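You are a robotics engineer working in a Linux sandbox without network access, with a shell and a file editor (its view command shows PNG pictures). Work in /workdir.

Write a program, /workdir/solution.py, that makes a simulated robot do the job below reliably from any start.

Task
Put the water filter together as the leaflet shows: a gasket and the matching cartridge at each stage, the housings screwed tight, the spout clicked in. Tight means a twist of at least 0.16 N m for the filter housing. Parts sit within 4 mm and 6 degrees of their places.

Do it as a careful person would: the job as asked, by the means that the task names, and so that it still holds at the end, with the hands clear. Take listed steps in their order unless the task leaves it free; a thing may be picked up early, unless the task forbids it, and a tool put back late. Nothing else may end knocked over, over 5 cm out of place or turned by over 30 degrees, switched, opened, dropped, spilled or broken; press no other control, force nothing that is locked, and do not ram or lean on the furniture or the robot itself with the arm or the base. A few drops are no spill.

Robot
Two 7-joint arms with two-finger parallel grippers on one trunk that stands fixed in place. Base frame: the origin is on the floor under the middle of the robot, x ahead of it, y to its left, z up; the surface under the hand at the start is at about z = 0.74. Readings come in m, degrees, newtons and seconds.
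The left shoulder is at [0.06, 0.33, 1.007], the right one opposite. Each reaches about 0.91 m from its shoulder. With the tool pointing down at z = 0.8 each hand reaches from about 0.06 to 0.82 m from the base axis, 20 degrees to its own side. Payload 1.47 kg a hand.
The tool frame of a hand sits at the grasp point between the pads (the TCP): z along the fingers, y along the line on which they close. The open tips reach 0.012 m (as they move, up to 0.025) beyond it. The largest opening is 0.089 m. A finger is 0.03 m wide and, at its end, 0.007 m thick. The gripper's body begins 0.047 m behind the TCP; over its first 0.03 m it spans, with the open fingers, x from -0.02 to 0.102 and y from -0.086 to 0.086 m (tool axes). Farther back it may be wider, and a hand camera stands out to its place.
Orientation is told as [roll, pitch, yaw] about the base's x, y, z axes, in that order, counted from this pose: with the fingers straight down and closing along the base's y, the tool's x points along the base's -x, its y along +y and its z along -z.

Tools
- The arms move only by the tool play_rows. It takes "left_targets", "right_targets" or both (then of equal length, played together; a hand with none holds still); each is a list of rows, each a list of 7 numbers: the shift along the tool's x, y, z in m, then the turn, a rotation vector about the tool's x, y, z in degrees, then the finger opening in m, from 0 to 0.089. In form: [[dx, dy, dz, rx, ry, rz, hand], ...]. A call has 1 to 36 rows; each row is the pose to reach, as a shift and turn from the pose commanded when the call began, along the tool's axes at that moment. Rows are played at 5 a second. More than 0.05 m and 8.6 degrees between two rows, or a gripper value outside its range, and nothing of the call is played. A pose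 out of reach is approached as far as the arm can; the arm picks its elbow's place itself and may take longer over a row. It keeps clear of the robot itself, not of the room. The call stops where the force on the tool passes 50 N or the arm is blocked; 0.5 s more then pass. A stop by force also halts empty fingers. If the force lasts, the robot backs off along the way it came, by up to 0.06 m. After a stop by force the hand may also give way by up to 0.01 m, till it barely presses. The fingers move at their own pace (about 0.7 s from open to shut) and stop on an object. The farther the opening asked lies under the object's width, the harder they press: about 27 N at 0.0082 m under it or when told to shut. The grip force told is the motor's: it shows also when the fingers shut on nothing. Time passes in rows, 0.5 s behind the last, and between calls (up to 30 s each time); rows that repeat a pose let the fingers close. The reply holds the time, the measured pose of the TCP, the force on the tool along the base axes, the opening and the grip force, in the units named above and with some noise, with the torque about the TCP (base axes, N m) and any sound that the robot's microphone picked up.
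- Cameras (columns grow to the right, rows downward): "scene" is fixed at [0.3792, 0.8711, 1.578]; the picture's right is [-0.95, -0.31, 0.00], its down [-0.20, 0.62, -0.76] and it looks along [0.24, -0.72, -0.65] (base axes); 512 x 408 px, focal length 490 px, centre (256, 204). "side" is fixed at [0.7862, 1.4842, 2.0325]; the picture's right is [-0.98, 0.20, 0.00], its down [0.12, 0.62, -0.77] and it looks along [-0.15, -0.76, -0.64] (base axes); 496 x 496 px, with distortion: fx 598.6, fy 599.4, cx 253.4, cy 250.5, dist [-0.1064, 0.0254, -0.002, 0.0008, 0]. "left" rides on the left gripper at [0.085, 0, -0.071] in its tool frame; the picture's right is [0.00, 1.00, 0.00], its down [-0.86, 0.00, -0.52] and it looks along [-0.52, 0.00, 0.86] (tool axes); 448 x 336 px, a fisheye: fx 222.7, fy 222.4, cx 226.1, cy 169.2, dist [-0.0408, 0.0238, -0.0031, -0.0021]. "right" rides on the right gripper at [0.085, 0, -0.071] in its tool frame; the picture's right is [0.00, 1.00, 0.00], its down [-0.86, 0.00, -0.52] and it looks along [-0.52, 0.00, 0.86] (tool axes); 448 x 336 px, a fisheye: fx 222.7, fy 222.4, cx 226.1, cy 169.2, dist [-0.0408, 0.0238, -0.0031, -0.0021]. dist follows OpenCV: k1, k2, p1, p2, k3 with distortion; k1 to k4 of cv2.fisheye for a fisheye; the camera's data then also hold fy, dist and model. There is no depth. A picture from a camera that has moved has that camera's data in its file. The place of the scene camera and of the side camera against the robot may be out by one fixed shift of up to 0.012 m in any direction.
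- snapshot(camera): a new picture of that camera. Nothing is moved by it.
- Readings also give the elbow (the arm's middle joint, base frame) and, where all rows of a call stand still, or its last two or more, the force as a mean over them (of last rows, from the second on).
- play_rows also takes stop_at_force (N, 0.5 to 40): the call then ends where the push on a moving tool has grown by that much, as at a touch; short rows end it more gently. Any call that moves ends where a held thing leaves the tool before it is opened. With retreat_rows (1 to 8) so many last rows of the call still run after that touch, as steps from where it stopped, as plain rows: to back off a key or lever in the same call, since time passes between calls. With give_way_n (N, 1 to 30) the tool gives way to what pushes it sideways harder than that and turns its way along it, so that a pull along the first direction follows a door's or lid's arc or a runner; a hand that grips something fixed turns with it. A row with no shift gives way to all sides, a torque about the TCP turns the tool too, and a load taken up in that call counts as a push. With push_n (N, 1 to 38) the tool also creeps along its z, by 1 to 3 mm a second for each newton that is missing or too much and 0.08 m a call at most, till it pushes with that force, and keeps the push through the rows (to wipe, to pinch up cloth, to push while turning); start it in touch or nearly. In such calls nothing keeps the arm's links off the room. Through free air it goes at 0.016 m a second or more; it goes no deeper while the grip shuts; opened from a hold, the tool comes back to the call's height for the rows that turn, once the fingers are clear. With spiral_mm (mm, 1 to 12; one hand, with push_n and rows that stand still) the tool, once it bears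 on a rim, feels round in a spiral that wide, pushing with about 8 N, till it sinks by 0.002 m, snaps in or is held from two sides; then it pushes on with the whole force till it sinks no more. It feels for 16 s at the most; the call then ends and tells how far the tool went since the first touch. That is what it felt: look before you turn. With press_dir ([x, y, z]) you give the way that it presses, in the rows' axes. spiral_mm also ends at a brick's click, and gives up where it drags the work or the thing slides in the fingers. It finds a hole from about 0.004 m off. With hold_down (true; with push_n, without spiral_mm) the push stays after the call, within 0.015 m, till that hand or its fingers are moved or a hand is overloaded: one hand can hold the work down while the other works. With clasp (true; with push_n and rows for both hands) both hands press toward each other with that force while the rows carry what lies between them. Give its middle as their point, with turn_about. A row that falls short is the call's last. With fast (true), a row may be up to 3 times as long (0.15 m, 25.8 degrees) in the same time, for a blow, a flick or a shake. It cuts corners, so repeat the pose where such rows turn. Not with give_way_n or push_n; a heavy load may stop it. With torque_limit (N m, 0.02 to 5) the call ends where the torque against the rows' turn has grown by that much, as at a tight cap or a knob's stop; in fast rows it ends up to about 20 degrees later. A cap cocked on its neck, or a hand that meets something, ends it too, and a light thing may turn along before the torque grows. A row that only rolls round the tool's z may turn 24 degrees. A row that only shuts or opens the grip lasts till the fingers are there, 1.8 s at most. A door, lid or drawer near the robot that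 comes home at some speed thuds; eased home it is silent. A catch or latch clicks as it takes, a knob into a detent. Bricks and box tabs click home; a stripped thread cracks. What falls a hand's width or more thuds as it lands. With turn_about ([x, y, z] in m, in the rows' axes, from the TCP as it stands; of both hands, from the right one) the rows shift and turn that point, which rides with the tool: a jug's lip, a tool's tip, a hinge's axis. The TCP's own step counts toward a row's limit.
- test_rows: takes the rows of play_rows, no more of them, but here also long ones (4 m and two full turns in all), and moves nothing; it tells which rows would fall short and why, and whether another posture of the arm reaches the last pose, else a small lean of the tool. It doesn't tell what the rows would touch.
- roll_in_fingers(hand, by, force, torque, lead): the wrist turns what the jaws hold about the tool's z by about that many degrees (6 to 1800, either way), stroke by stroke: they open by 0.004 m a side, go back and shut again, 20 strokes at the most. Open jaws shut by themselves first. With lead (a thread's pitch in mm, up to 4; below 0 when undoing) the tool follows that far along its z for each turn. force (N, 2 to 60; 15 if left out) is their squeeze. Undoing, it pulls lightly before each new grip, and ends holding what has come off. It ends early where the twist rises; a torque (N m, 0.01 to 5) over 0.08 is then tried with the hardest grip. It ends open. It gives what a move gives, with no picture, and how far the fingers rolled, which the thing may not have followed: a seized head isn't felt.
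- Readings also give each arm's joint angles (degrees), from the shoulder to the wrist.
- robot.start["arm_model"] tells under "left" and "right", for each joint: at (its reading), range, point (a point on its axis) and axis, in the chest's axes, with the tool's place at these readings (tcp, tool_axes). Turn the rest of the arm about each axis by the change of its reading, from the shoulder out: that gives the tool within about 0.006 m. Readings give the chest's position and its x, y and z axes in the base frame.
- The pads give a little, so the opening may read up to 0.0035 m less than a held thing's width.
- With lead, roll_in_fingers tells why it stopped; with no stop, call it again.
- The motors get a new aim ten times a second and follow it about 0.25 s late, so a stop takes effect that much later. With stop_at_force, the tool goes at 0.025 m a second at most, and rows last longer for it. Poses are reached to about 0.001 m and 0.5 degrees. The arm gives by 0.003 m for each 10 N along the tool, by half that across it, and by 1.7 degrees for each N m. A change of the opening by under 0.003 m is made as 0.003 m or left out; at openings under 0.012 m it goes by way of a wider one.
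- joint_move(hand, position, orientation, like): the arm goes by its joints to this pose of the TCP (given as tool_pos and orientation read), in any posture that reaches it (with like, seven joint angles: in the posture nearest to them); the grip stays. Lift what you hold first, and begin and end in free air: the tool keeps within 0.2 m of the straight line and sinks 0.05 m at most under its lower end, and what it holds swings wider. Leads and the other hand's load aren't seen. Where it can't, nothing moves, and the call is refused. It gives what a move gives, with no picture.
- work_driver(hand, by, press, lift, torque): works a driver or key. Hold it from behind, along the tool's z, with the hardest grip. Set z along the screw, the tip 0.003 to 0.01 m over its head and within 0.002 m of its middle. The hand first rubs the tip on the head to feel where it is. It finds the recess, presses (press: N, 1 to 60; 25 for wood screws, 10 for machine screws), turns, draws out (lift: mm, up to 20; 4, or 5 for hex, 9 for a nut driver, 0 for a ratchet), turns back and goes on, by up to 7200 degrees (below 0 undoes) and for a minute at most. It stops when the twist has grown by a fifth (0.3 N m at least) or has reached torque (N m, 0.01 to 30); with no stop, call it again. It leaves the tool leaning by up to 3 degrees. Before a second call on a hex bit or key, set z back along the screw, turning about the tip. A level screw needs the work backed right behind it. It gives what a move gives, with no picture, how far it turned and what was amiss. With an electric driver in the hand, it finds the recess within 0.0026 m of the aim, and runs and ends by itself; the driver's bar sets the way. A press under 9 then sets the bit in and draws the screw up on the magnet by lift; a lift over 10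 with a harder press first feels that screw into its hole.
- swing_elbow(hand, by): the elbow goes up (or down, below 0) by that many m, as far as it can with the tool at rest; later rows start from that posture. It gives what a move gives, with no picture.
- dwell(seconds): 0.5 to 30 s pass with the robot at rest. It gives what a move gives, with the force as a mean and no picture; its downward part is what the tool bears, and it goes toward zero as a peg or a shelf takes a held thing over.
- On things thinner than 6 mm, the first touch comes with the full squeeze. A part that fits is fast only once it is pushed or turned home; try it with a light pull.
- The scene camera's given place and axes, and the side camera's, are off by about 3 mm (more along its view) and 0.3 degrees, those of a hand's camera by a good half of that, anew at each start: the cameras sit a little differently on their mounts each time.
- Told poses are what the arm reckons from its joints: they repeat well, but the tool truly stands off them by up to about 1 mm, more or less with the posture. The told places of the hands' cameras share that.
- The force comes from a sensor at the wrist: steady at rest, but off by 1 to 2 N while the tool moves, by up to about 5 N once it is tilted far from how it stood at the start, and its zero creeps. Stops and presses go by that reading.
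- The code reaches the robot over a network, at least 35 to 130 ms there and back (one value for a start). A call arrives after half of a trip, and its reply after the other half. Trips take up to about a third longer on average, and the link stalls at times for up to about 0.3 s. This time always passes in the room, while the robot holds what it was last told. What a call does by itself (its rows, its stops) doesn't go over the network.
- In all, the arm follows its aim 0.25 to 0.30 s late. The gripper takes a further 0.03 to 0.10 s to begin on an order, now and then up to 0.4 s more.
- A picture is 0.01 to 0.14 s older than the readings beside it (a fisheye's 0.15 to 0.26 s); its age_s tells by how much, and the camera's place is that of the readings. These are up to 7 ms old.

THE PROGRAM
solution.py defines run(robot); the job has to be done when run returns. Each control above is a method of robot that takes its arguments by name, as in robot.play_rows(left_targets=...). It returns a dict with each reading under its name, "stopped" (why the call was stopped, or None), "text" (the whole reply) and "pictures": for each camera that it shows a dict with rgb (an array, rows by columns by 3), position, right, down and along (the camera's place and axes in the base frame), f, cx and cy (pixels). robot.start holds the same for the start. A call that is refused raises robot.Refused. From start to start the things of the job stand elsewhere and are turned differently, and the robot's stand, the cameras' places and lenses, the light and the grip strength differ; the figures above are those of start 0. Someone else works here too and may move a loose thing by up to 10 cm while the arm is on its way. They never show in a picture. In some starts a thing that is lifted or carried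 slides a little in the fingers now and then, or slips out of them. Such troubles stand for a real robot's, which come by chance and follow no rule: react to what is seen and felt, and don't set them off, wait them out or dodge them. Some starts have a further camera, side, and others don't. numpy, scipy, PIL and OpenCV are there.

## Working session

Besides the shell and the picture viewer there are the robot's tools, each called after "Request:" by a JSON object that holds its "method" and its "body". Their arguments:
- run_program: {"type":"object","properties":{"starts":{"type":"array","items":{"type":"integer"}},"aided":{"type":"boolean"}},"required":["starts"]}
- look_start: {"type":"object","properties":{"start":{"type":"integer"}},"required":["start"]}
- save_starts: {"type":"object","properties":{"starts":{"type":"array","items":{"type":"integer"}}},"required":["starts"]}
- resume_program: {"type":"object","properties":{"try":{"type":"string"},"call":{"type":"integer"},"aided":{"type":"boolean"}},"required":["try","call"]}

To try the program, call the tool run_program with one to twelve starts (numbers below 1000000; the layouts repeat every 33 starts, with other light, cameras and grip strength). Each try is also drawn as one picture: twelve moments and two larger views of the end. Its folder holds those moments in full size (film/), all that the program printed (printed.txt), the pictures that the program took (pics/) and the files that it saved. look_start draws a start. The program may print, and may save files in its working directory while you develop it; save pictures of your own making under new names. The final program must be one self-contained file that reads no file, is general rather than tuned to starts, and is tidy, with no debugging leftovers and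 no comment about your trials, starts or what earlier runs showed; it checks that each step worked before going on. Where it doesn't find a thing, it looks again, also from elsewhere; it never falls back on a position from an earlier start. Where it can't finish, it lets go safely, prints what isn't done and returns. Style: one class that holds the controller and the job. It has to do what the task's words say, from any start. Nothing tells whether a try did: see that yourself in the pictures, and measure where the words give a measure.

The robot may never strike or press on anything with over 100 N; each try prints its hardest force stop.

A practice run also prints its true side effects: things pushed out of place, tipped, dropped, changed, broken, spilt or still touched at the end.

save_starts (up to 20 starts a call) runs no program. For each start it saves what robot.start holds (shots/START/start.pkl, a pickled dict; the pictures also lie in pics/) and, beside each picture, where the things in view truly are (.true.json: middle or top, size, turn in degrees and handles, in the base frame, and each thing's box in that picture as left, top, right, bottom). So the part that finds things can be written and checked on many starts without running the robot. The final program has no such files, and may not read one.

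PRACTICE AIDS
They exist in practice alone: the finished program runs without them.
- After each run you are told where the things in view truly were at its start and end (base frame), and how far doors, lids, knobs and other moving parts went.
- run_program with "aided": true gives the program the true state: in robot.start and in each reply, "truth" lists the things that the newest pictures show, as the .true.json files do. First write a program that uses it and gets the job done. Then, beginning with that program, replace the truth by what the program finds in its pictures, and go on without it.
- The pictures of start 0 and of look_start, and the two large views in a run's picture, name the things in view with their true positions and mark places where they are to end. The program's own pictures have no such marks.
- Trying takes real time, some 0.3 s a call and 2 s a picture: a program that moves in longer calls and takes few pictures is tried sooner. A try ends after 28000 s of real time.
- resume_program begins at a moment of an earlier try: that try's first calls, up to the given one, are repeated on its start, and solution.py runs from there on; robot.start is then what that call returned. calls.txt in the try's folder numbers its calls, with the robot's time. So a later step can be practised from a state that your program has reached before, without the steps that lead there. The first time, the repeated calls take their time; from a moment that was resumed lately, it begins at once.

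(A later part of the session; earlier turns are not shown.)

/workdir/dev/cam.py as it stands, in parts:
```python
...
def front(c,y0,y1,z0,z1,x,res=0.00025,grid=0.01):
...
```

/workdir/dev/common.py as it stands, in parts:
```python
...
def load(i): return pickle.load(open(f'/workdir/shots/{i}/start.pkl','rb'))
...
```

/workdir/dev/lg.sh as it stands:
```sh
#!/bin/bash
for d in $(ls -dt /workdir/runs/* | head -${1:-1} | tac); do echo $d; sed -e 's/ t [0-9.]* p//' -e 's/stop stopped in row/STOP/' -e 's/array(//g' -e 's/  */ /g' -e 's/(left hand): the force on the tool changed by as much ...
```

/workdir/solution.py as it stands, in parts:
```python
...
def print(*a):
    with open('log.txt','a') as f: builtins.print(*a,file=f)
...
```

```bash
mkdir -p /workdir/src; cd /workdir/src; cat > a_head.py <<'E'
"""Puts the three-stage water filter together: gaskets, cartridges, housings, spout.

Lengths are in metres and angles in degrees, in the robot's base frame. A pose is a pair
(position, 3x3 matrix whose columns are the tool's axes).
"""
from itertools import product
from types import SimpleNamespace

import cv2
import numpy as np
from scipy.optimize import least_squares
from scipy.spatial.transform import Rotation

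UP = np.array([0.0, 0.0, 1.0])
FINGERS_DOWN = np.diag([-1.0, 1.0, -1.0])
HANDS = ("left", "right")

# The arms.
SHOULDER = {"left": np.array([0.06, 0.33, 1.007]), "right": np.array([0.06, -0.33, 1.007])}
PARKING = {"left": np.array([0.38, 0.48, 1.04]), "right": np.array([0.36, -0.42, 1.04])}
WRIST_LENGTH, WRIST_OFFSET, MAX_STRETCH = 0.247, 0.076, 0.636
WIDE_OPEN = 0.089

# The table and the base. The base's own frame has x to its back and y to its left.
TABLE, TRAY_FLOOR, RIB_TOP = 0.74, 0.744, 0.753
TABLE_FRONT, TABLE_HALF_WIDTH, LEAFLET_FOOT = 0.44, 0.565, 0.84
BASE_HALF = np.array([0.045, 0.1625])
BASE_TOP, BOSS_TOP, SPIGOT_TOP, SOCKET_TOP = 0.773, 0.787, 0.805, 0.789
STAGES, SOCKET = (0.118, 0.030, -0.058), -0.133
TRAY_HALF = np.array([0.085, 0.135])

# The parts: radius and length.
CARTRIDGES = ("sediment", "carbon", "mineral")
SIZE = {"gasket": (0.0275, 0.004), "housing": (0.029, 0.121), "spout": (0.009, 0.187),
        **{kind: (0.0175, 0.095) for kind in CARTRIDGES}}
ARCH_RADIUS, ARCH_HEIGHT, TUBE_RADIUS = 0.030, 0.152, 0.005


def unit(v):
    v = np.asarray(v, float)
    return v / (np.linalg.norm(v, axis=-1, keepdims=True) + 1e-12)


def heading(yaw):
    """The level direction at this yaw."""
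    a = np.radians(yaw)
    return np.stack([np.cos(a), np.sin(a), np.zeros_like(a)], -1)


def bearing(v):
    return float(np.degrees(np.arctan2(v[1], v[0])))


def wrapped(angle):
    return (angle + 180.0) % 360.0 - 180.0


def turn(axis, angle):
    return Rotation.from_rotvec(unit(axis) * angle, degrees=True).as_matrix()


def turn_between(a, b):
    """The least turn that takes direction a to direction b."""
    axis = np.cross(a, b)
    return turn(axis, np.degrees(np.arctan2(np.linalg.norm(axis), a @ b)))


def angle_between(a, b):
    return float(np.degrees(np.arccos(np.clip(unit(a) @ unit(b), -1, 1))))


def tool_frame(yaw, lean=0.0):
    """Fingers down with the camera behind them, facing `yaw`; the tips lean ahead by `lean`."""
    return Rotation.from_euler("yz", [-lean, yaw], degrees=True).as_matrix() @ FINGERS_DOWN


def at_height(p, z):
    return np.array([p[0], p[1], z])


def tip_reach(gap):
    """How far the fingertips stand beyond the TCP at this opening."""
    return float(np.interp(gap, [0.035, 0.055, 0.07, 0.089], [0.025, 0.022, 0.019, 0.0124]))


def lattice(xs, ys, zs, radius):
    """Spheres (x, y, z, radius) on a lattice."""
    return np.array([(x, y, z, radius) for x in xs for y in ys for z in zs])


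def gripper_spheres(gap):
    """The gripper and its camera as spheres in the tool frame."""
    tip, half = tip_reach(gap), gap / 2
    knuckle = np.array([0, np.interp(gap, [0, 0.04, 0.066, 0.089], [0.042, 0.060, 0.071, 0.078]),
                        tip - np.interp(gap, [0.04, 0.089], [0.075, 0.082]), 0.010])
    across = (-0.0115, -0.004, 0.004, 0.0115)
    side = np.vstack([
        lattice(across, [half + 0.004], [tip - 0.004], 0.0042),
        lattice((-0.008, 0, 0.008), [half + 0.0075], tip - np.linspace(0.015, 0.05, 5), 0.008),
        np.linspace([0, half + 0.008, tip - 0.048, 0.010], knuckle, 5),
        np.linspace(knuckle, [0, 0.045, -0.085, 0.010], 3)])
    body = [lattice((-0.008, 0.017), np.linspace(-0.038, 0.038, 5), (-0.062, -0.08), 0.016),
            lattice([0], (-0.02, 0.02), (-0.105, -0.135), 0.036),
            lattice([-0.038], [0], (-0.095, -0.115), 0.022),
            lattice([0], [0], (-0.165, -0.2, -0.24), 0.046),
            np.linspace([0.093, 0, -0.083, 0.021], [0.045, 0, -0.118, 0.010], 4)]
    return np.vstack([side, side * [1, -1, 1, 1], *body])


def spout_line(count=24):
    """The middle line of the spout's tube: foot at the origin, arch towards -x."""
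    a = np.linspace(0, np.pi, count)
    arch = np.stack([ARCH_RADIUS * (np.cos(a) - 1), 0 * a, ARCH_HEIGHT + ARCH_RADIUS * np.sin(a)], -1)
    return np.vstack([np.linspace([0, 0, 0.055], arch[0], count, endpoint=False), arch])


def new_part(kind, foot, axes=None):
    """A part: the middle of its lower end, and its own axes with z along its length."""
    return SimpleNamespace(kind=kind, foot=np.array(foot, float), axes=np.eye(3) if axes is None else axes,
                           fitted=False)


def along(part, distance):
    return part.foot + distance * part.axes[:, 2]


def part_spheres(part):
    """A carried part as spheres in the base frame."""
    radius, length = SIZE[part.kind]
    if part.kind == "spout":
        local = np.vstack([np.c_[spout_line(12), np.full(24, TUBE_RADIUS + 0.001)],
                           lattice([0], [0], (0.005, 0.012), TUBE_RADIUS),
                           lattice([0], [0], (0.022, 0.034, 0.046), radius)])
    else:
        small = min(0.007, length / 2)
        ring = heading(np.arange(0, 360, 30)) * (radius - small)
        levels = np.linspace(small, length - small, 1 + int(length / 0.015))
        local = np.vstack([np.c_[ring + z * UP, np.full(len(ring), small)] for z in levels])
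    return np.c_[part.foot + local[:, :3] @ part.axes.T, local[:, 3]]


def cylinder_distance(points, start, end, radius):
    length = np.linalg.norm(end - start)
    offset = points - (start + end) / 2
    axial = offset @ (end - start) / length
    radial = np.sqrt(np.maximum((offset ** 2).sum(-1) - axial ** 2, 0)) - radius
    axial = np.abs(axial) - length / 2
    return np.hypot(np.maximum(axial, 0), np.maximum(radial, 0)) + np.minimum(np.maximum(axial, radial), 0)


def box_distance(points, middle, yaw, half):
    beyond = np.abs((points - middle) @ turn(UP, yaw)) - half
    return np.linalg.norm(np.maximum(beyond, 0), axis=-1) + np.minimum(beyond.max(-1), 0)

E
cat > c_motion.py <<'E'

class FilterAssembler:
    """The controller of both arms, what they see, and the job."""

    def __init__(self, robot):
        self.robot = robot
        self.readings = dict(robot.start)
        self.aim = {hand: self.pose(hand) for hand in HANDS}
        self.opening = {hand: WIDE_OPEN for hand in HANDS}
        self.load = {hand: None for hand in HANDS}
        self.mounting = {hand: np.zeros(6) for hand in HANDS}
        self.base = None
        self.table_middle = None
        self.trays = {}
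        self.parts = []

    # ------------------------------------------------------------------ readings and rows

    def pose(self, hand):
        angles = Rotation.from_euler("xyz", self.readings[hand + "_orientation"], degrees=True)
        return np.array(self.readings[hand + "_tool_pos"], float), angles.as_matrix() @ FINGERS_DOWN

    def gap(self, hand):
        return self.readings[hand + "_finger_gap"]

    def squeeze(self, hand):
        return self.readings[hand + "_finger_force"]

    def command(self, name, **arguments):
        reply = getattr(self.robot, name)(**arguments)
        self.readings.update(reply)
        return reply

    def rows(self, hand, poses):
        start, axes = self.aim[hand]
        return [[*map(float, axes.T @ (p - start)),
                 *map(float, Rotation.from_matrix(axes.T @ frame).as_rotvec(degrees=True)),
                 float(self.opening[hand])] for p, frame in poses]

    def follow(self, hand, poses, **options):
        """Plays the poses as rows. The reply tells under "arrived" whether the last one was reached."""
        while True:
            rows = self.rows(hand, poses[:36])
            count = next((i for i, row in enumerate(rows) if np.linalg.norm(row[3:6]) > 165), len(rows))
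            reply = self.command("play_rows", **{hand + "_targets": rows[:count]}, **options)
            self.aim[hand], poses = poses[count - 1], poses[count:]
            reply["arrived"] = not reply["stopped"] and self.lag(hand) < 4
            if reply["stopped"] or "push_n" in options or self.lag(hand) > 1:
                self.aim[hand] = self.pose(hand)
            if not poses or not reply["arrived"]:
                return reply

    def lag(self, hand):
        """How far the tool stands from its aim, in millimetres or in degrees."""
        (p, frame), (aim, aim_frame) = self.pose(hand), self.aim[hand]
        return max(1000 * np.linalg.norm(p - aim), np.degrees(Rotation.from_matrix(frame.T @ aim_frame).magnitude()))

    def glide(self, hand, p=None, frame=None, step=0.03, rest=0, **options):
        """A short straight move, then `rest` rows standing still."""
        start, axes = self.aim[hand]
        shift = np.zeros(3) if p is None else p - start
        swing = np.zeros(3) if frame is None else Rotation.from_matrix(axes.T @ frame).as_rotvec()
        count = int(max(1, np.ceil(np.linalg.norm(shift) / step), np.ceil(np.degrees(np.linalg.norm(swing)) / 7)))
        poses = [(start + shift * t, axes @ Rotation.from_rotvec(swing * t).as_matrix())
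                 for t in np.arange(1, count + 1) / count]
        return self.follow(hand, poses + poses[-1:] * rest, **options)

    def shift(self, hand, by, **options):
        return self.glide(hand, self.aim[hand][0] + by, **options)

    def set_fingers(self, hand, opening, rest=2):
        self.opening[hand] = opening
        return self.glide(hand, rest=rest)

    def down(self, hand):
        """The way down in the tool's axes."""
        return [float(v) for v in -self.aim[hand][1][2]]

    # ------------------------------------------------------------------ reach and room

    @staticmethod
    def wrist(hand, p, fingers):
        """How far the arm is stretched, and the way from the tool's axis to the wrist joint."""
        arm = p - WRIST_LENGTH * fingers - SHOULDER[hand]
        inward = unit(np.cross(np.cross(UP, arm), fingers))
        return np.linalg.norm(arm + WRIST_OFFSET * inward, axis=-1), inward

    def reaches(self, hand, p, frame):
        return self.wrist(hand, p, frame[:, 2])[0] <= MAX_STRETCH

    def twist(self, hand, p, frame):
        """The roll of the tool against the arm; the last joint has its stops near 0 and 360."""
        inward = self.wrist(hand, p, frame[:, 2])[1]
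        return np.degrees(np.arctan2(-np.cross(inward, frame[:, 0]) @ frame[:, 2], inward @ frame[:, 0])) % 360

    def twist_now(self, hand):
        twist = self.twist(hand, *self.aim[hand])
        by_joint = 180 + self.readings[hand + "_joint angles"][6] * (1 if hand == "left" else -1)
        return twist + 360 * round((by_joint - twist) / 360)

    def clearance(self, hand, poses, opening=None, ignore=(), spheres=None):
        """The least room round the gripper and its load at each pose."""
        if spheres is None:
            spheres = gripper_spheres(self.opening[hand] if opening is None else opening)
            if self.load[hand]:
                spheres = np.vstack([spheres, part_spheres(self.load[hand])])
        frames = np.array([frame for _, frame in poses])
        points = np.array([p for p, _ in poses])[:, None] + spheres[:, :3] @ frames.transpose(0, 2, 1)
        return (self.room(points, ignore) - spheres[:, 3]).min(1)

    def room(self, points, ignore=()):
        """The distance from each point to the nearest thing that is known to be there."""
        boxes = [((TABLE_FRONT + 0.4, 0, TABLE - 0.4), 0, (0.4, 1, 0.4)),
                 ((LEAFLET_FOOT + 0.2, 0, TABLE), 0, (0.19, 0.3, 0.27))]
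        cylinders = []
        if self.base is not None:
            boxes.append(((TABLE_FRONT + 0.5, self.table_middle - TABLE_HALF_WIDTH - 0.43, 1), 0, (0.42, 0.4, 1)))
            if "base" not in ignore:
                boxes.append((self.on_base(0, TABLE), self.base[2], (*BASE_HALF, BASE_TOP - TABLE)))
                for y in STAGES:
                    cylinders += [(self.on_base(y, TABLE), self.on_base(y, BOSS_TOP), 0.022),
                                  (self.on_base(y, TABLE), self.on_base(y, SPIGOT_TOP), 0.006)]
                cylinders.append((self.on_base(SOCKET, TABLE), self.on_base(SOCKET, SOCKET_TOP), 0.012))
        for x, y, yaw in self.trays.values():
            boxes.append(((x, y, TABLE), yaw, (*TRAY_HALF, TRAY_FLOOR - TABLE)))
            corners = (np.array([[1, 1, 0], [1, -1, 0], [-1, -1, 0], [-1, 1, 0]]) * [*TRAY_HALF, 0]) @ turn(UP, -yaw)
            corners += [x, y, RIB_TOP - 0.003]
            cylinders += [(a, b, 0.003) for a, b in zip(corners, np.roll(corners, 1, 0))]
        for part in self.parts:
            if any(part is other for other in ignore):
                continue
            radius, length = SIZE[part.kind]
            if part.kind == "spout":
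                line = part.foot + spout_line(6)[[0, 6, 7, 8, 9, 10, 11]] @ part.axes.T
                cylinders += [(a, b, TUBE_RADIUS + 0.002) for a, b in zip(line, line[1:])]
                cylinders += [(line[-1], line[-1] - 0.015 * part.axes[:, 2], TUBE_RADIUS + 0.002),
                              (part.foot, along(part, 0.055), 0.012)]
            else:
                cylinders.append((part.foot, along(part, length), radius))
        return np.min([box_distance(points, *box) for box in boxes]
                      + [cylinder_distance(points, *cylinder) for cylinder in cylinders], 0)

    def on_base(self, y, z, x=0.0):
        return at_height(self.base, z) + turn(UP, self.base[2]) @ [x, y, 0]

    # ------------------------------------------------------------------ travelling

    def leg(self, hand, start, end, step, angle_step):
        """Evenly spaced poses from one (position, finger direction, twist) to another."""
        t = np.linspace(0, 1, 121)[:, None]
        p = start[0] + (end[0] - start[0]) * t
        fingers = unit(start[1] + (end[1] - start[1]) * t)
        twist = np.radians(start[2] + (end[2] - start[2]) * t)
        inward = self.wrist(hand, p, fingers)[1]
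        x = np.cos(twist) * inward - np.sin(twist) * np.cross(fingers, inward)
        frames = np.stack([x, np.cross(fingers, x), fingers], -1)
        turns = np.degrees(Rotation.from_matrix(frames[:-1].transpose(0, 2, 1) @ frames[1:]).magnitude())
        effort = np.r_[0, np.cumsum(np.maximum(np.linalg.norm(p[1] - p[0]) / step, turns / angle_step) + 1e-9)]
        marks = np.linspace(0, effort[-1], int(np.ceil(effort[-1])) + 1)[1:]
        return [(p[i], frames[i]) for i in np.abs(effort - marks[:, None]).argmin(1)]

    def drawn_in(self, hand, p, fingers):
        """The point moved towards the shoulder until the arm reaches it."""
        while self.wrist(hand, p, fingers)[0] > MAX_STRETCH - 0.004:
            p = p + 0.005 * unit(at_height(SHOULDER[hand] - p, 0))
        return p

    def routes(self, hand, start, end):
        """Ways from start to end: straight, over the top, or round by the table's front."""
        yield [start, end]
        for height in max(start[0][2], end[0][2]) + np.array([0, 0.02, 0.04, 0.07, 0.1, 0.14, 0.18, 0.24]):
            first, last = [(self.drawn_in(hand, at_height(p, height), fingers), fingers, twist)
                           for p, fingers, twist in (start, end)]
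            yield [start, first, last, end]
            before = [(np.array([min(p[0], TABLE_FRONT + 0.08), p[1], p[2]]), fingers, twist)
                      for p, fingers, twist in (first, last)]
            yield [start, first, *before, last, end]

    def route_is_free(self, hand, route, margin):
        ends = [self.clearance(hand, self.leg(hand, stop, stop, 1, 1))[0] - 0.001 for stop in (route[0], route[-1])]
        for a, b in zip(route, route[1:]):
            poses = self.leg(hand, a, b, 0.012, 5)
            if self.wrist(hand, np.array([p for p, _ in poses]), np.array([f[:, 2] for _, f in poses]))[0].max() \
                    > MAX_STRETCH + 0.004:
                return False
            needed = np.full(len(poses), margin)
            for stop, room in zip((route[0], route[-1]), ends):
                sideways = np.array([np.linalg.norm((p - stop[0])[:2]) for p, _ in poses])
                needed = np.minimum(needed, room + 0.2 * sideways)
            if (self.clearance(hand, poses) < needed).any():
                return False
        return True

    def arm_can(self, hand, poses):
        picks = np.unique(np.linspace(0, len(poses) - 1, 30).round().astype(int))
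        reply = self.robot.test_rows(**{hand + "_targets": self.rows(hand, [poses[i] for i in picks])})
        return "fall short" not in reply["text"]

    def travel(self, hand, p, frame, margin=0.015):
        """Takes the tool to the pose by a way that is free and in reach. Tells whether it got there."""
        now = self.twist_now(hand)
        twist = self.twist(hand, p, frame)
        twists = sorted((t for t in (twist - 360, twist, twist + 360) if -10 < t < 370), key=lambda t: abs(t - now))
        start = (self.aim[hand][0], self.aim[hand][1][:, 2], now)
        for twist in twists:
            free = (route for route in self.routes(hand, start, (p, frame[:, 2], twist))
                    if self.route_is_free(hand, route, margin))
            for route, _ in zip(free, range(3)):
                poses = []
                for a, b in zip(route, route[1:]):
                    if np.linalg.norm(a[0] - b[0]) > 1e-4 or a[2] != b[2] or b is route[-1]:
                        poses += self.leg(hand, a, b, 0.032 if self.load[hand] else 0.045, 7.5)
                        poses.append(poses[-1])
                if self.arm_can(hand, poses):
                    return self.follow(hand, poses)["arrived"]
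        return False

    def park(self, hand):
        if np.linalg.norm(self.aim[hand][0] - PARKING[hand]) > 0.02:
            twist = np.clip(self.twist_now(hand), 30, 330)
            self.travel(hand, PARKING[hand], tool_frame(bearing(PARKING[hand] - SHOULDER[hand]) + twist))

    def work_with(self, hand):
        """Makes room for this hand."""
        self.park(HANDS[1 - HANDS.index(hand)])

    def view_pose(self, hand, target, yaw, distance, steepness):
        """A pose from which the camera sees the target from `steepness` above the level, clear of the fingers."""
        frame = tool_frame(yaw, max(0.0, 90 - steepness - 20))
        eye = target + distance * (np.sin(np.radians(steepness)) * UP - np.cos(np.radians(steepness)) * heading(yaw))
        return eye - frame @ [0.085, 0, -0.071], frame
E
cat > ../dev/dbg.py <<'E'


import pickle, builtins, time
def log(*a):
    with open('log.txt','a') as f: builtins.print(*a,file=f)
np.set_printoptions(precision=4,suppress=True,linewidth=200)
def truth_parts(T):
    out=[]
    for t in T:
        n=t['name']; c=np.array(t['centre'],float)
        k=next((k for k in SIZE if k in n),None)
        if k is None: continue
        if k=='spout': out.append(new_part(k,at_height(c,t['foot_top_z'][0])+0.030*heading(t['yaw']+90),turn(UP,t['yaw']+90)))
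        elif t['tilt']<45: out.append(new_part(k,c-UP*SIZE[k][1]/2))
        else: out.append(new_part(k,at_height(c,0.744)))
    return out
E
cat > ../dev/survey.py <<'E'
class S(FilterAssembler):
    n=0; T={}
    def snap(s,h,tag):
        r=s.robot.snapshot(camera=h); p=r['pictures'][h]; s.readings.update(r)
        s.data.append(dict(tag=tag,hand=h,pic=p,pose=s.pose(h),gap=s.gap(h),truth=r.get('truth'),q=s.readings[h+'_joint angles']))
        s.seen=r.get('truth') or []
        return s.seen
    def go(s,h,p,R,tag):
        if not s.reaches(h,p,R): p=s.drawn_in(h,p,R[:,2])
        t=time.process_time(); ok=s.travel(h,p,R); log(tag,ok,p,round(s.twist(h,p,R)),s.readings[h+'_joint angles'],'lag %.2f'%s.lag(h),'cpu %.1f'%(time.process_time()-t),s.readings['time_s'])
        if ok: return s.snap(h,tag)
        log(s.readings['text'][-300:])
        return []
def run(robot):
    s=S(robot); s.data=[]
    try: survey(s)
    finally: pickle.dump(s.data,open('data.pkl','wb'))
def survey(s):
    s.park('left'); s.park('right')
    h='right'; T=s.go(h,np.array([0.48,-0.10,1.03]),tool_frame(0,12),'find')
    b=[t for t in T if 'base' in t['name']][0]; s.base=np.array([*b['centre'][:2],0.]); by=s.table_middle=b['centre'][1]
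    for h,sg in (('right',-1),('left',1)):
        s.work_with(h)
        if h=='left': s.go(h,np.array([0.48,0.10,1.03]),tool_frame(0,12),'find')
        C=np.array([0.70,by+sg*0.34,0.77]); A={}
        for yaw in (-50,-18,25) if h=='right' else (50,18,-25):
            p,R=s.view_pose(h,C,yaw,0.34,62); 
            for t in s.go(h,p,R,'over'): A[(t['name'],tuple(t['centre']))]=t
        P=[q for q in truth_parts(A.values()) if (q.foot[1]-by)*sg>0]; s.parts+=P
        if h=='right':
            sp=[q for q in P if q.kind=='spout'][0]
            for yaw in (80,-80,180):
                p,R=s.view_pose(h,along(sp,0.1),yaw,0.24,68); p[2]=max(p[2],0.975); s.go(h,p,R,'spout')
        for q in P:
            if q.kind=='spout': continue
            az=bearing(q.foot-SHOULDER[h])
            for dz,yaw,lean in product((0,0.03,0.06),(0,) if q.kind=='gasket' else (az+20,az-20,az+60,az-60),(0,15)):
                p=along(q,SIZE[q.kind][1]+0.05+dz); R=tool_frame(yaw,lean)
                if s.reaches(h,p,R) and s.clearance(h,[(p,R)])[0]>0.02: s.go(h,p,R,'hover '+q.kind); break
        p=np.array([0.62,by+sg*0.05,0.925]); az=bearing(p-SHOULDER[h])
        tw=(20,100,180,260,340)
        for t in tw if s.twist_now(h)<180 else tw[::-1]: s.go(h,p,tool_frame(az+t),'cal')
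        if h=='left':
            p,R=s.view_pose(h,s.on_base(0.03,0.757,-0.045),0,0.22,40); s.go(h,p,R,'label')
E
cd ..; cat src/a_head.py src/c_motion.py dev/dbg.py dev/survey.py > solution.py; python -c "import solution"
```

```text
(no output)
```

Request:
{"method": "run_program", "body": {"starts": [1,8,17], "aided": true}}

```text
start 1: the program ran to its end; ended at 71 s after 99 calls; force stops 0; side effects: none; picture: runs/019_start1/film.png
truly, at the start (base frame, m): rubber gasket middle [0.66, 0.45, 0.755], turned -88.0 degrees; sediment cartridge middle [0.759, 0.333, 0.791], turned -121.0 degrees; rubber gasket middle [0.663, 0.362, 0.755], turned -88.0 degrees; carbon cartridge middle [0.731, 0.268, 0.791], turned 43.0 degrees; rubber gasket middle [0.666, 0.274, 0.755], turned -88.0 degrees; mineral cartridge middle [0.75, 0.397, 0.791], turned 179.0 degrees; filter housing middle [0.714, -0.245, 0.773], turned 3.0 degrees; filter housing middle [0.743, -0.346, 0.804], turned -83.0 degrees; filter housing middle [0.767, -0.431, 0.804], turned -106.0 degrees; gooseneck spout middle [0.628, -0.316, 0.837], turned -83.0 degrees; filter base middle [0.645, -0.012, 0.772], turned -90.0 degrees
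truly, at the end (base frame, m): rubber gasket middle [0.66, 0.45, 0.755], turned -88.0 degrees; sediment cartridge middle [0.759, 0.333, 0.791], turned -121.0 degrees; rubber gasket middle [0.663, 0.362, 0.755], turned -88.0 degrees; carbon cartridge middle [0.731, 0.268, 0.791], turned 43.0 degrees; rubber gasket middle [0.666, 0.274, 0.755], turned -88.0 degrees; mineral cartridge middle [0.75, 0.397, 0.791], turned 179.0 degrees; filter housing middle [0.714, -0.245, 0.773], turned 3.0 degrees; filter housing middle [0.743, -0.346, 0.804], turned -83.0 degrees; filter housing middle [0.767, -0.431, 0.804], turned -106.0 degrees; gooseneck spout middle [0.628, -0.316, 0.837], turned -83.0 degrees; filter base middle [0.645, -0.012, 0.772], turned -90.0 degrees; parts tray middle [0.705, 0.363, 0.746], turned -88.0 degrees; leaflet middle [0.955, -0.052, 0.873], turned -84.0 degrees; parts tray middle [0.713, -0.35, 0.759], turned -83.0 degrees

start 8: the program crashed; ended at 4 s after 7 calls; force stops 0; side effects: none; picture: runs/019_start8/film.png
truly, at the start (base frame, m): rubber gasket middle [0.692, 0.515, 0.755], turned -99.0 degrees; sediment cartridge middle [0.755, 0.39, 0.791], turned -148.0 degrees; rubber gasket middle [0.678, 0.429, 0.755], turned -99.0 degrees; carbon cartridge middle [0.746, 0.328, 0.791], turned -99.0 degrees; rubber gasket middle [0.663, 0.342, 0.755], turned -99.0 degrees; mineral cartridge middle [0.775, 0.502, 0.791], turned -99.0 degrees; filter housing middle [0.75, -0.16, 0.804], turned -94.0 degrees; filter housing middle [0.744, -0.248, 0.804], turned -94.0 degrees; filter housing middle [0.737, -0.336, 0.804], turned -94.0 degrees; gooseneck spout middle [0.637, -0.196, 0.837], turned -94.0 degrees
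truly, at the end (base frame, m): rubber gasket middle [0.692, 0.515, 0.755], turned -99.0 degrees; sediment cartridge middle [0.755, 0.39, 0.791], turned -148.0 degrees; rubber gasket middle [0.678, 0.429, 0.755], turned -99.0 degrees; carbon cartridge middle [0.746, 0.328, 0.791], turned -99.0 degrees; rubber gasket middle [0.663, 0.342, 0.755], turned -99.0 degrees; mineral cartridge middle [0.775, 0.502, 0.791], turned -99.0 degrees; filter housing middle [0.75, -0.16, 0.804], turned -94.0 degrees; filter housing middle [0.744, -0.248, 0.804], turned -94.0 degrees; filter housing middle [0.737, -0.336, 0.804], turned -94.0 degrees; gooseneck spout middle [0.637, -0.196, 0.837], turned -94.0 degrees
Traceback (most recent call last):
  File "solution.py", line 417, in run
    try: survey(s)
         ~~~~~~^^^
  File "solution.py", line 422, in survey
    b=[t for t in T if 'base' in t['name']][0]; s.base=np.array([*b['centre'][:2],0.]); by=s.table_middle=b['centre'][1]
      ~~~~~~~~~~~~~~~~~~~~~~~~~~~~~~~~~~~~~^^^
IndexError: list index out of range

start 17: the program crashed; ended at 5 s after 7 calls; force stops 0; side effects: none; picture: runs/019_start17/film.png
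truly, at the start (base frame, m): rubber gasket middle [0.663, 0.304, 0.755], turned -90.0 degrees; sediment cartridge middle [0.728, 0.213, 0.791], turned 10.0 degrees; rubber gasket middle [0.663, 0.216, 0.755], turned -90.0 degrees; carbon cartridge middle [0.747, 0.128, 0.791], turned -90.0 degrees; rubber gasket middle [0.663, 0.128, 0.755], turned -90.0 degrees; mineral cartridge middle [0.732, 0.274, 0.791], turned -4.0 degrees; filter housing middle [0.756, -0.365, 0.804], turned -95.0 degrees; filter housing middle [0.749, -0.453, 0.804], turned -95.0 degrees; filter housing middle [0.741, -0.541, 0.804], turned -95.0 degrees; gooseneck spout middle [0.643, -0.4, 0.837], turned -95.0 degrees; parts tray middle [0.705, 0.216, 0.746], turned -90.0 degrees; filter base middle [0.645, -0.112, 0.772], turned -90.0 degrees
truly, at the end (base frame, m): rubber gasket middle [0.663, 0.304, 0.755], turned -90.0 degrees; sediment cartridge middle [0.728, 0.213, 0.791], turned 10.0 degrees; rubber gasket middle [0.663, 0.216, 0.755], turned -90.0 degrees; carbon cartridge middle [0.747, 0.128, 0.791], turned -90.0 degrees; rubber gasket middle [0.663, 0.128, 0.755], turned -90.0 degrees; mineral cartridge middle [0.732, 0.274, 0.791], turned -4.0 degrees; filter housing middle [0.756, -0.365, 0.804], turned -95.0 degrees; filter housing middle [0.749, -0.453, 0.804], turned -95.0 degrees; filter housing middle [0.741, -0.541, 0.804], turned -95.0 degrees; gooseneck spout middle [0.643, -0.4, 0.837], turned -95.0 degrees
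Traceback (most recent call last):
  File "solution.py", line 417, in run
    try: survey(s)
         ~~~~~~^^^
  File "solution.py", line 422, in survey
    b=[t for t in T if 'base' in t['name']][0]; s.base=np.array([*b['centre'][:2],0.]); by=s.table_middle=b['centre'][1]
      ~~~~~~~~~~~~~~~~~~~~~~~~~~~~~~~~~~~~~^^^
IndexError: list index out of range
```

```bash
cd /workdir; dev/lg.sh 3 200
```

```text
/workdir/runs/019_start17
find False [ 0.48 -0.1 1.03] 329 [-39.5, -34.9, 17.3, 134.6, 10.0, 79.0, 121.9] lag 0.79 cpu 0.0 4.5
89
right_finger_force: 0.0
right_joint angles: [-39.5, -34.9, 17.3, 134.6, 10.0, 79.0, 121.9]
right_elbow: [-0.0279, -0.238, 1.2761]
right joints allow a turn about the tool's z of: [120.0, -360.0]
chest position: [0.0001, -0.0, 1.0071]
chest axes: [[1.0, 0.0, 0.0], [0.0, 1.0, 0.0], [0.0, 0.0, 1.0]]
/workdir/runs/019_start8
find False [ 0.48 -0.1 1.03] 329 [-41.0, -34.9, 18.4, 134.5, 10.7, 79.2, 137.9] lag 0.70 cpu 0.0 3.5
.0889
right_finger_force: 0.0
right_joint angles: [-41.0, -34.9, 18.4, 134.5, 10.7, 79.2, 137.9]
right_elbow: [-0.0251, -0.2341, 1.2759]
right joints allow a turn about the tool's z of: [110.0, -360.0]
chest position: [0.0, 0.0, 1.0071]
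chest axes: [[1.0, 0.0, 0.0], [0.0, 1.0, 0.0], [0.0, 0.0, 1.0]]
/workdir/runs/019_start1
find True [ 0.48 -0.1 1.03] 329 [31.1, -7.8, 0.3, 118.1, -7.3, 59.7, -145.3] lag 0.62 cpu 0.0 6.7
over True [ 0.6579 -0.3018 1.0117] 305 [15.1, 21.1, -12.6, 84.1, -2.1, 70.7, -125.8] lag 0.81 cpu 0.0 9.0
over True [ 0.6376 -0.3317 1.0117] 341 [8.5, 13.9, -8.9, 94.4, -0.3, 64.3, -161.8] lag 0.32 cpu 0.0 10.9
over False [ 0.6406 -0.3797 1.0117] 31 [8.5, 13.9, -8.9, 94.4, -0.3, 64.3, -161.8] lag 0.32 cpu 0.1 10.9
taken
spout False [ 0.6573 -0.3148 0.9975] 79 [8.5, 13.9, -8.9, 94.4, -0.3, 64.3, -161.8] lag 0.32 cpu 0.1 10.9
taken
spout True [ 0.6573 -0.3099 0.9975] 277 [13.4, 24.9, -14.1, 79.7, 3.9, 75.4, -100.3] lag 0.37 cpu 0.0 14.1
spout True [ 0.6603 -0.3123 0.9975] 178 [22.2, 30.0, -29.4, 74.6, 14.4, 80.8, -6.7] lag 0.59 cpu 0.0 17.8
hover housing True [ 0.714 -0.245 0.915] 20 [34.1, 50.8, -48.3, 64.2, 35.9, 79.1, 143.4] lag 0.77 cpu 0.0 22.9
hover housing True [ 0.743 -0.346 0.9145] 20 [19.5, 56.8, -46.7, 51.6, 37.7, 83.7, 145.9] lag 0.24 cpu 0.0 24.6
hover housing True [ 0.767 -0.431 0.9145] 21 [18.6, 51.7, -48.9, 67.7, 47.9, 64.6, 137.3] lag 0.45 cpu 0.0 26.3
cal True [ 0.62 -0.062 0.925] 20 [59.0, 41.3, -49.0, 79.1, 31.0, 73.5, 143.2] lag 0.67 cpu 0.0 29.0
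cal True [ 0.62 -0.062 0.925] 100 [50.7, 36.3, -35.3, 79.9, 21.2, 70.5, 67.9] lag 0.58 cpu 0.0 32.1
cal True [ 0.62 -0.062 0.925] 180 [39.9, 33.1, -19.6, 80.1, 11.3, 68.8, -6.6] lag 0.37 cpu 0.0 35.2
cal True [ 0.62 -0.062 0.925] 260 [30.4, 31.7, -6.5, 80.5, 3.6, 67.9, -82.0] lag 0.24 cpu 0.0 38.3
cal True [ 0.62 -0.062 0.925] 340 [21.0, 31.6, 6.1, 80.8, -3.5, 67.6, -157.9] lag 0.51 cpu 0.0 41.4
find False [0.48 0.1 1.03] 31 [-18.7, -24.5, -5.3, 128.6, -2.2, 75.9, 134.0] lag 0.29 cpu 0.1 44.6
rce: 0.1
right_joint angles: [-1.3, -33.6, -11.8, 134.6, -6.7, 78.6, -143.2]
right_elbow: [-0.0601, -0.3378, 1.279]
right joints allow a turn about the tool's z of: [360.0, -110.0]
chest position: [-0.0001, 0.0001, 1.0071]
chest axes: [[1.0, -0.0001, 0.0], [0.0001, 1.0, -0.0001], [0.0, 0.0001, 1.0]]
over False [0.6579 0.2778 1.0117] 58 [-18.7, -24.5, -5.3, 128.6, -2.2, 75.9, 134.0] lag 0.29 cpu 0.1 44.6
rce: 0.1
right_joint angles: [-1.3, -33.6, -11.8, 134.6, -6.7, 78.6, -143.2]
right_elbow: [-0.0601, -0.3378, 1.279]
right joints allow a turn about the tool's z of: [360.0, -110.0]
chest position: [-0.0001, 0.0001, 1.0071]
chest axes: [[1.0, -0.0001, 0.0], [0.0001, 1.0, -0.0001], [0.0, 0.0001, 1.0]]
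over False [0.6376 0.3077 1.0117] 21 [-18.7, -24.5, -5.3, 128.6, -2.2, 75.9, 134.0] lag 0.29 cpu 0.1 44.6
rce: 0.1
right_joint angles: [-1.3, -33.6, -11.8, 134.6, -6.7, 78.6, -143.2]
right_elbow: [-0.0601, -0.3378, 1.279]
right joints allow a turn about the tool's z of: [360.0, -110.0]
chest position: [-0.0001, 0.0001, 1.0071]
chest axes: [[1.0, -0.0001, 0.0], [0.0001, 1.0, -0.0001], [0.0, 0.0001, 1.0]]
over True [0.6406 0.3557 1.0117] 331 [-8.3, 15.0, 4.9, 92.5, 2.9, 65.7, 150.4] lag 0.34 cpu 0.0 47.7
hover gasket True [0.66 0.45 0.807] 349 [-8.4, 37.7, -3.7, 91.0, 2.8, 51.4, 167.1] lag 0.00 cpu 0.0 50.0
hover sediment False [0.759 0.333 0.8885] 21 [-8.4, 37.7, -3.7, 91.0, 2.8, 51.4, 167.1] lag 0.00 cpu 0.2 50.0
taken
hover gasket True [0.663 0.362 0.807] 357 [1.2, 36.0, -5.2, 93.7, 4.0, 50.4, 174.5] lag 0.00 cpu 0.0 51.7
hover carbon False [0.731 0.268 0.8885] 20 [1.2, 36.0, -5.2, 93.7, 4.0, 50.4, 174.5] lag 0.00 cpu 0.1 51.7
taken
hover gasket True [0.666 0.274 0.807] 5 [21.8, 38.8, -20.5, 91.9, 16.1, 52.2, 175.4] lag 0.14 cpu 0.0 53.4
hover mineral False [0.75 0.397 0.8885] 20 [21.8, 38.8, -20.5, 91.9, 16.1, 52.2, 175.4] lag 0.14 cpu 0.2 53.4
taken
cal True [0.62 0.038 0.925] 340 [34.8, 34.4, -10.3, 76.6, 6.2, 69.5, 156.7] lag 0.58 cpu 0.0 56.2
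cal True [0.62 0.038 0.925] 260 [25.5, 34.1, 2.8, 76.7, -1.7, 69.1, 81.0] lag 0.78 cpu 0.0 59.3
cal True [0.62 0.038 0.925] 180 [16.2, 35.1, 16.0, 76.3, -9.5, 69.9, 5.1] lag 0.88 cpu 0.0 62.4
cal True [0.62 0.038 0.925] 100 [7.4, 37.4, 29.2, 75.9, -18.1, 71.3, -70.2] lag 0.91 cpu 0.0 65.6
cal True [0.62 0.038 0.925] 20 [-1.8, 41.7, 44.3, 75.5, -28.8, 74.0, -144.5] lag 0.75 cpu 0.0 68.8
label True [0.5406 0.018 0.8794] 37 [1.6, 17.6, 35.9, 120.8, -58.4, 31.8, -98.1] lag 0.78 cpu 0.0 70.7
```

```bash
cd /workdir; python - <<'E'
import re
s=open('src/c_motion.py').read()
old=s[s.index("    def rows(self"):s.index("    def follow(self")]
new='''    def rows(self, hand, poses):
        start, axes = self.aim[hand]
        rows, last = [], np.zeros(3)
        for p, frame in poses:
            swing = Rotation.from_matrix(axes.T @ frame).as_rotvec(degrees=True)
            last = min((swing, swing - 360 * unit(swing)), key=lambda v: np.linalg.norm(v - last))
            rows.append([*map(float, axes.T @ (p - start)), *map(float, last), float(self.opening[hand])])
        return rows

'''
s=s.replace(old,new)
s=s.replace('''        return "fall short" not in reply["text"]
''','''        if "fall short" in reply["text"]: log("TEST", reply["text"][-400:])
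        return "fall short" not in reply["text"]
''')
s=s.replace('''    def park(self, hand):''','''    def swing_to(self, hand, p, frame):
        """Goes to the pose by the joints, into the posture with the elbow on top. Only for free air."""
        side = 1 if hand == "left" else -1
        like = [-side * bearing(p - SHOULDER[hand]), 25, 0, 90, 0, 65, side * (self.twist(hand, p, frame) - 180)]
        angles = Rotation.from_matrix(frame @ FINGERS_DOWN).as_euler("xyz", degrees=True)
        try:
            reply = self.command("joint_move", hand=hand, position=[float(v) for v in p],
                                 orientation=[float(v) for v in angles], like=[float(v) for v in like])
        except self.robot.Refused:
            return False
        self.aim[hand] = (p, frame)
        if reply["stopped"] or self.lag(hand) > 1:
            self.aim[hand] = self.pose(hand)
        return not reply["stopped"]

    def park(self, hand):''')
open('src/c_motion.py','w').write(s)
s=open('dev/survey.py').read()
s=s.replace("log(s.readings['text'][-300:])","pass")
s=s.replace("for t in tw if s.twist_now(h)<180 else tw[::-1]: s.go(h,p,tool_frame(az+t),'cal')","""tw=tw if s.twist_now(h)<180 else tw[::-1]
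        s.travel(h,p,tool_frame(az+tw[0]))
        for t in tw:
            ok=s.swing_to(h,p,tool_frame(az+t)); s.snap(h,'cal'); log('cal',ok,s.readings[h+'_joint angles'],s.pose(h)[0],s.readings['time_s'])""")
s=s.replace("def run(robot):\n","def run(robot):\n    log(time.time())\n").replace("finally: pickle","finally: log(time.time()); pickle")
open('dev/survey.py','w').write(s)
E
cat src/a_head.py src/c_motion.py dev/dbg.py dev/survey.py > solution.py; python -c "import solution"
```

```text
(no output)
```

Request:
{"method": "run_program", "body": {"starts": [2,8,17,13], "aided": true}}

```text
start 2: the program ran to its end; ended at 131 s after 99 calls; force stops 0; side effects: none; picture: runs/020_start2/film.png
truly, at the start (base frame, m): rubber gasket middle [0.664, 0.493, 0.755], turned -90.0 degrees; sediment cartridge middle [0.73, 0.384, 0.791], turned 170.0 degrees; rubber gasket middle [0.665, 0.405, 0.755], turned -90.0 degrees; carbon cartridge middle [0.756, 0.309, 0.791], turned 96.0 degrees; rubber gasket middle [0.665, 0.317, 0.755], turned -90.0 degrees; mineral cartridge middle [0.748, 0.493, 0.791], turned -90.0 degrees; filter housing middle [0.735, -0.14, 0.804], turned -100.0 degrees; filter housing middle [0.758, -0.235, 0.773], turned -96.0 degrees; filter housing middle [0.74, -0.331, 0.804], turned -86.0 degrees; gooseneck spout middle [0.621, -0.206, 0.837], turned -86.0 degrees; parts tray middle [0.707, 0.405, 0.746], turned -90.0 degrees; filter base middle [0.645, 0.088, 0.772], turned -90.0 degrees
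truly, at the end (base frame, m): rubber gasket middle [0.664, 0.493, 0.755], turned -90.0 degrees; sediment cartridge middle [0.73, 0.384, 0.791], turned 170.0 degrees; rubber gasket middle [0.665, 0.405, 0.755], turned -90.0 degrees; carbon cartridge middle [0.756, 0.309, 0.791], turned 96.0 degrees; rubber gasket middle [0.665, 0.317, 0.755], turned -90.0 degrees; mineral cartridge middle [0.748, 0.493, 0.791], turned -90.0 degrees; filter housing middle [0.735, -0.14, 0.804], turned -100.0 degrees; filter housing middle [0.758, -0.235, 0.773], turned -96.0 degrees; filter housing middle [0.74, -0.331, 0.804], turned -86.0 degrees; gooseneck spout middle [0.621, -0.206, 0.837], turned -86.0 degrees; filter base middle [0.645, 0.088, 0.772], turned -90.0 degrees; parts tray middle [0.707, 0.405, 0.746], turned -90.0 degrees; leaflet middle [0.95, 0.076, 0.873], turned -86.0 degrees; parts tray middle [0.704, -0.245, 0.759], turned -86.0 degrees

start 8: the program crashed; ended at 4 s after 6 calls; force stops 0; side effects: none; picture: runs/020_start8/film.png
truly, at the start (base frame, m): rubber gasket middle [0.692, 0.515, 0.755], turned -99.0 degrees; sediment cartridge middle [0.755, 0.39, 0.791], turned -148.0 degrees; rubber gasket middle [0.678, 0.429, 0.755], turned -99.0 degrees; carbon cartridge middle [0.746, 0.328, 0.791], turned -99.0 degrees; rubber gasket middle [0.663, 0.342, 0.755], turned -99.0 degrees; mineral cartridge middle [0.775, 0.502, 0.791], turned -99.0 degrees; filter housing middle [0.75, -0.16, 0.804], turned -94.0 degrees; filter housing middle [0.744, -0.248, 0.804], turned -94.0 degrees; filter housing middle [0.737, -0.336, 0.804], turned -94.0 degrees; gooseneck spout middle [0.637, -0.196, 0.837], turned -94.0 degrees
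truly, at the end (base frame, m): rubber gasket middle [0.692, 0.515, 0.755], turned -99.0 degrees; sediment cartridge middle [0.755, 0.39, 0.791], turned -148.0 degrees; rubber gasket middle [0.678, 0.429, 0.755], turned -99.0 degrees; carbon cartridge middle [0.746, 0.328, 0.791], turned -99.0 degrees; rubber gasket middle [0.663, 0.342, 0.755], turned -99.0 degrees; mineral cartridge middle [0.775, 0.502, 0.791], turned -99.0 degrees; filter housing middle [0.75, -0.16, 0.804], turned -94.0 degrees; filter housing middle [0.744, -0.248, 0.804], turned -94.0 degrees; filter housing middle [0.737, -0.336, 0.804], turned -94.0 degrees; gooseneck spout middle [0.637, -0.196, 0.837], turned -94.0 degrees
Traceback (most recent call last):
  File "solution.py", line 437, in run
    try: survey(s)
         ~~~~~~^^^
  File "solution.py", line 441, in survey
    h='right'; T=s.go(h,np.array([0.48,-0.10,1.03]),tool_frame(0,12),'find')
                 ~~~~^^^^^^^^^^^^^^^^^^^^^^^^^^^^^^^^^^^^^^^^^^^^^^^^^^^^^^^
  File "solution.py", line 430, in go
    t=time.process_time(); ok=s.travel(h,p,R); log(tag,ok,p,round(s.twist(h,p,R)),s.readings[h+'_joint angles'],'lag %.2f'%s.lag(h),'cpu %.1f'%(time.process_time()-t),s.readings['time_s'])
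                              ~~~~~~~~^^^^^^^
  File "solution.py", line 373, in travel
    return self.follow(hand, poses)["arrived"]
           ~~~~~~~~~~~^^^^^^^^^^^^^
  File "solution.py", line 202, in follow
    reply = self.command("play_rows", **{hand + "_targets": rows[:count]}, **options)
  File "solution.py", line 184, in command
    reply = getattr(self.robot, name)(**arguments)
Refused: row 2 steps farther than a row can; nothing moved

start 17: the program crashed; ended at 100 s after 71 calls; force stops 0; side effects: none; picture: runs/020_start17/film.png
truly, at the start (base frame, m): rubber gasket middle [0.663, 0.304, 0.755], turned -90.0 degrees; sediment cartridge middle [0.728, 0.213, 0.791], turned 10.0 degrees; rubber gasket middle [0.663, 0.216, 0.755], turned -90.0 degrees; carbon cartridge middle [0.747, 0.128, 0.791], turned -90.0 degrees; rubber gasket middle [0.663, 0.128, 0.755], turned -90.0 degrees; mineral cartridge middle [0.732, 0.274, 0.791], turned -4.0 degrees; filter housing middle [0.756, -0.365, 0.804], turned -95.0 degrees; filter housing middle [0.749, -0.453, 0.804], turned -95.0 degrees; filter housing middle [0.741, -0.541, 0.804], turned -95.0 degrees; gooseneck spout middle [0.643, -0.4, 0.837], turned -95.0 degrees; parts tray middle [0.705, 0.216, 0.746], turned -90.0 degrees; filter base middle [0.645, -0.112, 0.772], turned -90.0 degrees
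truly, at the end (base frame, m): rubber gasket middle [0.663, 0.304, 0.755], turned -90.0 degrees; sediment cartridge middle [0.728, 0.213, 0.791], turned 10.0 degrees; rubber gasket middle [0.663, 0.216, 0.755], turned -90.0 degrees; carbon cartridge middle [0.747, 0.128, 0.791], turned -90.0 degrees; rubber gasket middle [0.663, 0.128, 0.755], turned -90.0 degrees; mineral cartridge middle [0.732, 0.274, 0.791], turned -4.0 degrees; filter housing middle [0.756, -0.365, 0.804], turned -95.0 degrees; filter housing middle [0.749, -0.453, 0.804], turned -95.0 degrees; filter housing middle [0.741, -0.541, 0.804], turned -95.0 degrees; gooseneck spout middle [0.643, -0.4, 0.837], turned -95.0 degrees; parts tray middle [0.705, 0.216, 0.746], turned -90.0 degrees; filter base middle [0.645, -0.112, 0.772], turned -90.0 degrees
Traceback (most recent call last):
  File "solution.py", line 437, in run
    try: survey(s)
         ~~~~~~^^^
  File "solution.py", line 460, in survey
    if s.reaches(h,p,R) and s.clearance(h,[(p,R)])[0]>0.02: s.go(h,p,R,'hover '+q.kind); break
                                                            ~~~~^^^^^^^^^^^^^^^^^^^^^^^
  File "solution.py", line 430, in go
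    t=time.process_time(); ok=s.travel(h,p,R); log(tag,ok,p,round(s.twist(h,p,R)),s.readings[h+'_joint angles'],'lag %.2f'%s.lag(h),'cpu %.1f'%(time.process_time()-t),s.readings['time_s'])
                              ~~~~~~~~^^^^^^^
  File "solution.py", line 373, in travel
    return self.follow(hand, poses)["arrived"]
           ~~~~~~~~~~~^^^^^^^^^^^^^
  File "solution.py", line 202, in follow
    reply = self.command("play_rows", **{hand + "_targets": rows[:count]}, **options)
  File "solution.py", line 184, in command
    reply = getattr(self.robot, name)(**arguments)
Refused: row 4 steps farther than a row can; nothing moved

start 13: the program crashed; ended at 62 s after 52 calls; force stops 0; side effects: none; picture: runs/020_start13/film.png
truly, at the start (base frame, m): rubber gasket middle [0.663, 0.404, 0.755], turned -90.0 degrees; sediment cartridge middle [0.734, 0.283, 0.791], turned -45.0 degrees; rubber gasket middle [0.663, 0.316, 0.755], turned -90.0 degrees; carbon cartridge middle [0.747, 0.228, 0.791], turned -90.0 degrees; rubber gasket middle [0.663, 0.228, 0.755], turned -90.0 degrees; mineral cartridge middle [0.747, 0.404, 0.791], turned -90.0 degrees; filter housing middle [0.726, -0.231, 0.773], turned -173.0 degrees; filter housing middle [0.737, -0.33, 0.804], turned -91.0 degrees; filter housing middle [0.692, -0.432, 0.773], turned 175.0 degrees; gooseneck spout middle [0.628, -0.284, 0.837], turned -91.0 degrees; filter base middle [0.645, -0.012, 0.772], turned -90.0 degrees; parts tray middle [0.707, -0.33, 0.759], turned -91.0 degrees
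truly, at the end (base frame, m): rubber gasket middle [0.663, 0.404, 0.755], turned -90.0 degrees; sediment cartridge middle [0.734, 0.283, 0.791], turned -45.0 degrees; rubber gasket middle [0.663, 0.316, 0.755], turned -90.0 degrees; carbon cartridge middle [0.747, 0.228, 0.791], turned -90.0 degrees; rubber gasket middle [0.663, 0.228, 0.755], turned -90.0 degrees; mineral cartridge middle [0.747, 0.404, 0.791], turned -90.0 degrees; filter housing middle [0.726, -0.231, 0.773], turned -173.0 degrees; filter housing middle [0.737, -0.33, 0.804], turned -91.0 degrees; filter housing middle [0.692, -0.432, 0.773], turned 175.0 degrees; gooseneck spout middle [0.628, -0.284, 0.837], turned -91.0 degrees
Traceback (most recent call last):
  File "solution.py", line 437, in run
    try: survey(s)
         ~~~~~~^^^
  File "solution.py", line 445, in survey
    if h=='left': s.go(h,np.array([0.48,0.10,1.03]),tool_frame(0,12),'find')
                  ~~~~^^^^^^^^^^^^^^^^^^^^^^^^^^^^^^^^^^^^^^^^^^^^^^^^^^^^^^
  File "solution.py", line 430, in go
    t=time.process_time(); ok=s.travel(h,p,R); log(tag,ok,p,round(s.twist(h,p,R)),s.readings[h+'_joint angles'],'lag %.2f'%s.lag(h),'cpu %.1f'%(time.process_time()-t),s.readings['time_s'])
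                              ~~~~~~~~^^^^^^^
  File "solution.py", line 373, in travel
    return self.follow(hand, poses)["arrived"]
           ~~~~~~~~~~~^^^^^^^^^^^^^
  File "solution.py", line 202, in follow
    reply = self.command("play_rows", **{hand + "_targets": rows[:count]}, **options)
  File "solution.py", line 184, in command
    reply = getattr(self.robot, name)(**arguments)
Refused: row 8 steps farther than a row can; nothing moved
```

```bash
cd /workdir; dev/lg.sh 4 260 | grep -v ' True ' ; grep cal runs/020_start2/log.txt
```

```text
/workdir/runs/020_start8
1798368576.4823635
1798368579.9913015
/workdir/runs/020_start13
1798368575.881962
1798368638.4990249
/workdir/runs/020_start17
1798368575.2555964
1798368674.6276865
/workdir/runs/020_start2
1798368574.2291617
1798368710.2987487
cal True [51.4, 48.7, -34.0, 58.7, 25.2, 79.0, 149.2] [0.62   0.0378 0.9248] 48.4
cal True [35.1, 44.9, -3.2, 58.8, 2.3, 76.6, 78.8] [0.6199 0.038  0.9246] 50.7
cal True [32.5, 44.6, 1.6, 59.4, -1.1, 76.1, 0.4] [0.6199 0.0383 0.9248] 53.1
cal True [31.7, 44.6, 2.9, 59.4, -2.0, 76.0, -79.3] [0.6196 0.0386 0.9251] 55.6
cal True [17.8, 47.8, 29.0, 58.5, -21.6, 78.5, -150.5] [0.62  0.038 0.925] 57.9
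cal True [19.1, 25.5, -0.2, 90.1, 0.0, 64.4, -160.3] [0.6201 0.1382 0.9244] 110.7
cal True [18.0, 25.5, 1.1, 89.9, -0.7, 64.7, -79.5] [0.6199 0.1381 0.9246] 113.2
cal True [18.7, 25.6, 0.3, 89.8, 0.0, 64.8, -0.1] [0.6198 0.1377 0.9246] 115.7
cal True [21.0, 25.4, -2.6, 90.2, 1.5, 64.4, 78.9] [0.6199 0.1381 0.9246] 118.2
cal True [20.0, 25.3, -1.3, 90.2, 0.6, 64.3, 159.7] [0.6199 0.1377 0.9251] 120.6
```

```bash
cd /workdir; python - <<'E'
s=open('src/c_motion.py').read()
old=s[s.index("    def leg(self"):s.index("    def drawn_in(self")]
new='''    def leg(self, hand, start, end, step, angle_step):
        """Evenly spaced poses from one (position, finger direction, twist) to another."""
        def poses_at(shares):
            p, fingers, twist = (a + (b - a) * shares[:, None] for a, b in zip(start, end))
            fingers = unit(fingers)
            inward = self.wrist(hand, p, fingers)[1]
            x = np.cos(np.radians(twist)) * inward - np.sin(np.radians(twist)) * np.cross(fingers, inward)
            return p, np.stack([x, np.cross(fingers, x), fingers], -1)

        shares = np.linspace(0, 1, 61)
        p, frames = poses_at(shares)
        turns = np.degrees(Rotation.from_matrix(frames[:-1].transpose(0, 2, 1) @ frames[1:]).magnitude())
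        effort = np.r_[0, np.cumsum(np.maximum(np.linalg.norm(p[1] - p[0]) / step, turns / angle_step) + 1e-9)]
        marks = np.linspace(0, effort[-1], int(np.ceil(effort[-1])) + 1)[1:]
        return list(zip(*poses_at(np.interp(marks, effort, shares))))

'''
s=s.replace(old,new).replace("0.045, 7.5)","0.045, 8)")
open('src/c_motion.py','w').write(s)
E
cat src/a_head.py src/c_motion.py dev/dbg.py dev/survey.py > solution.py; python -c "import solution"
```

```text
(no output)
```

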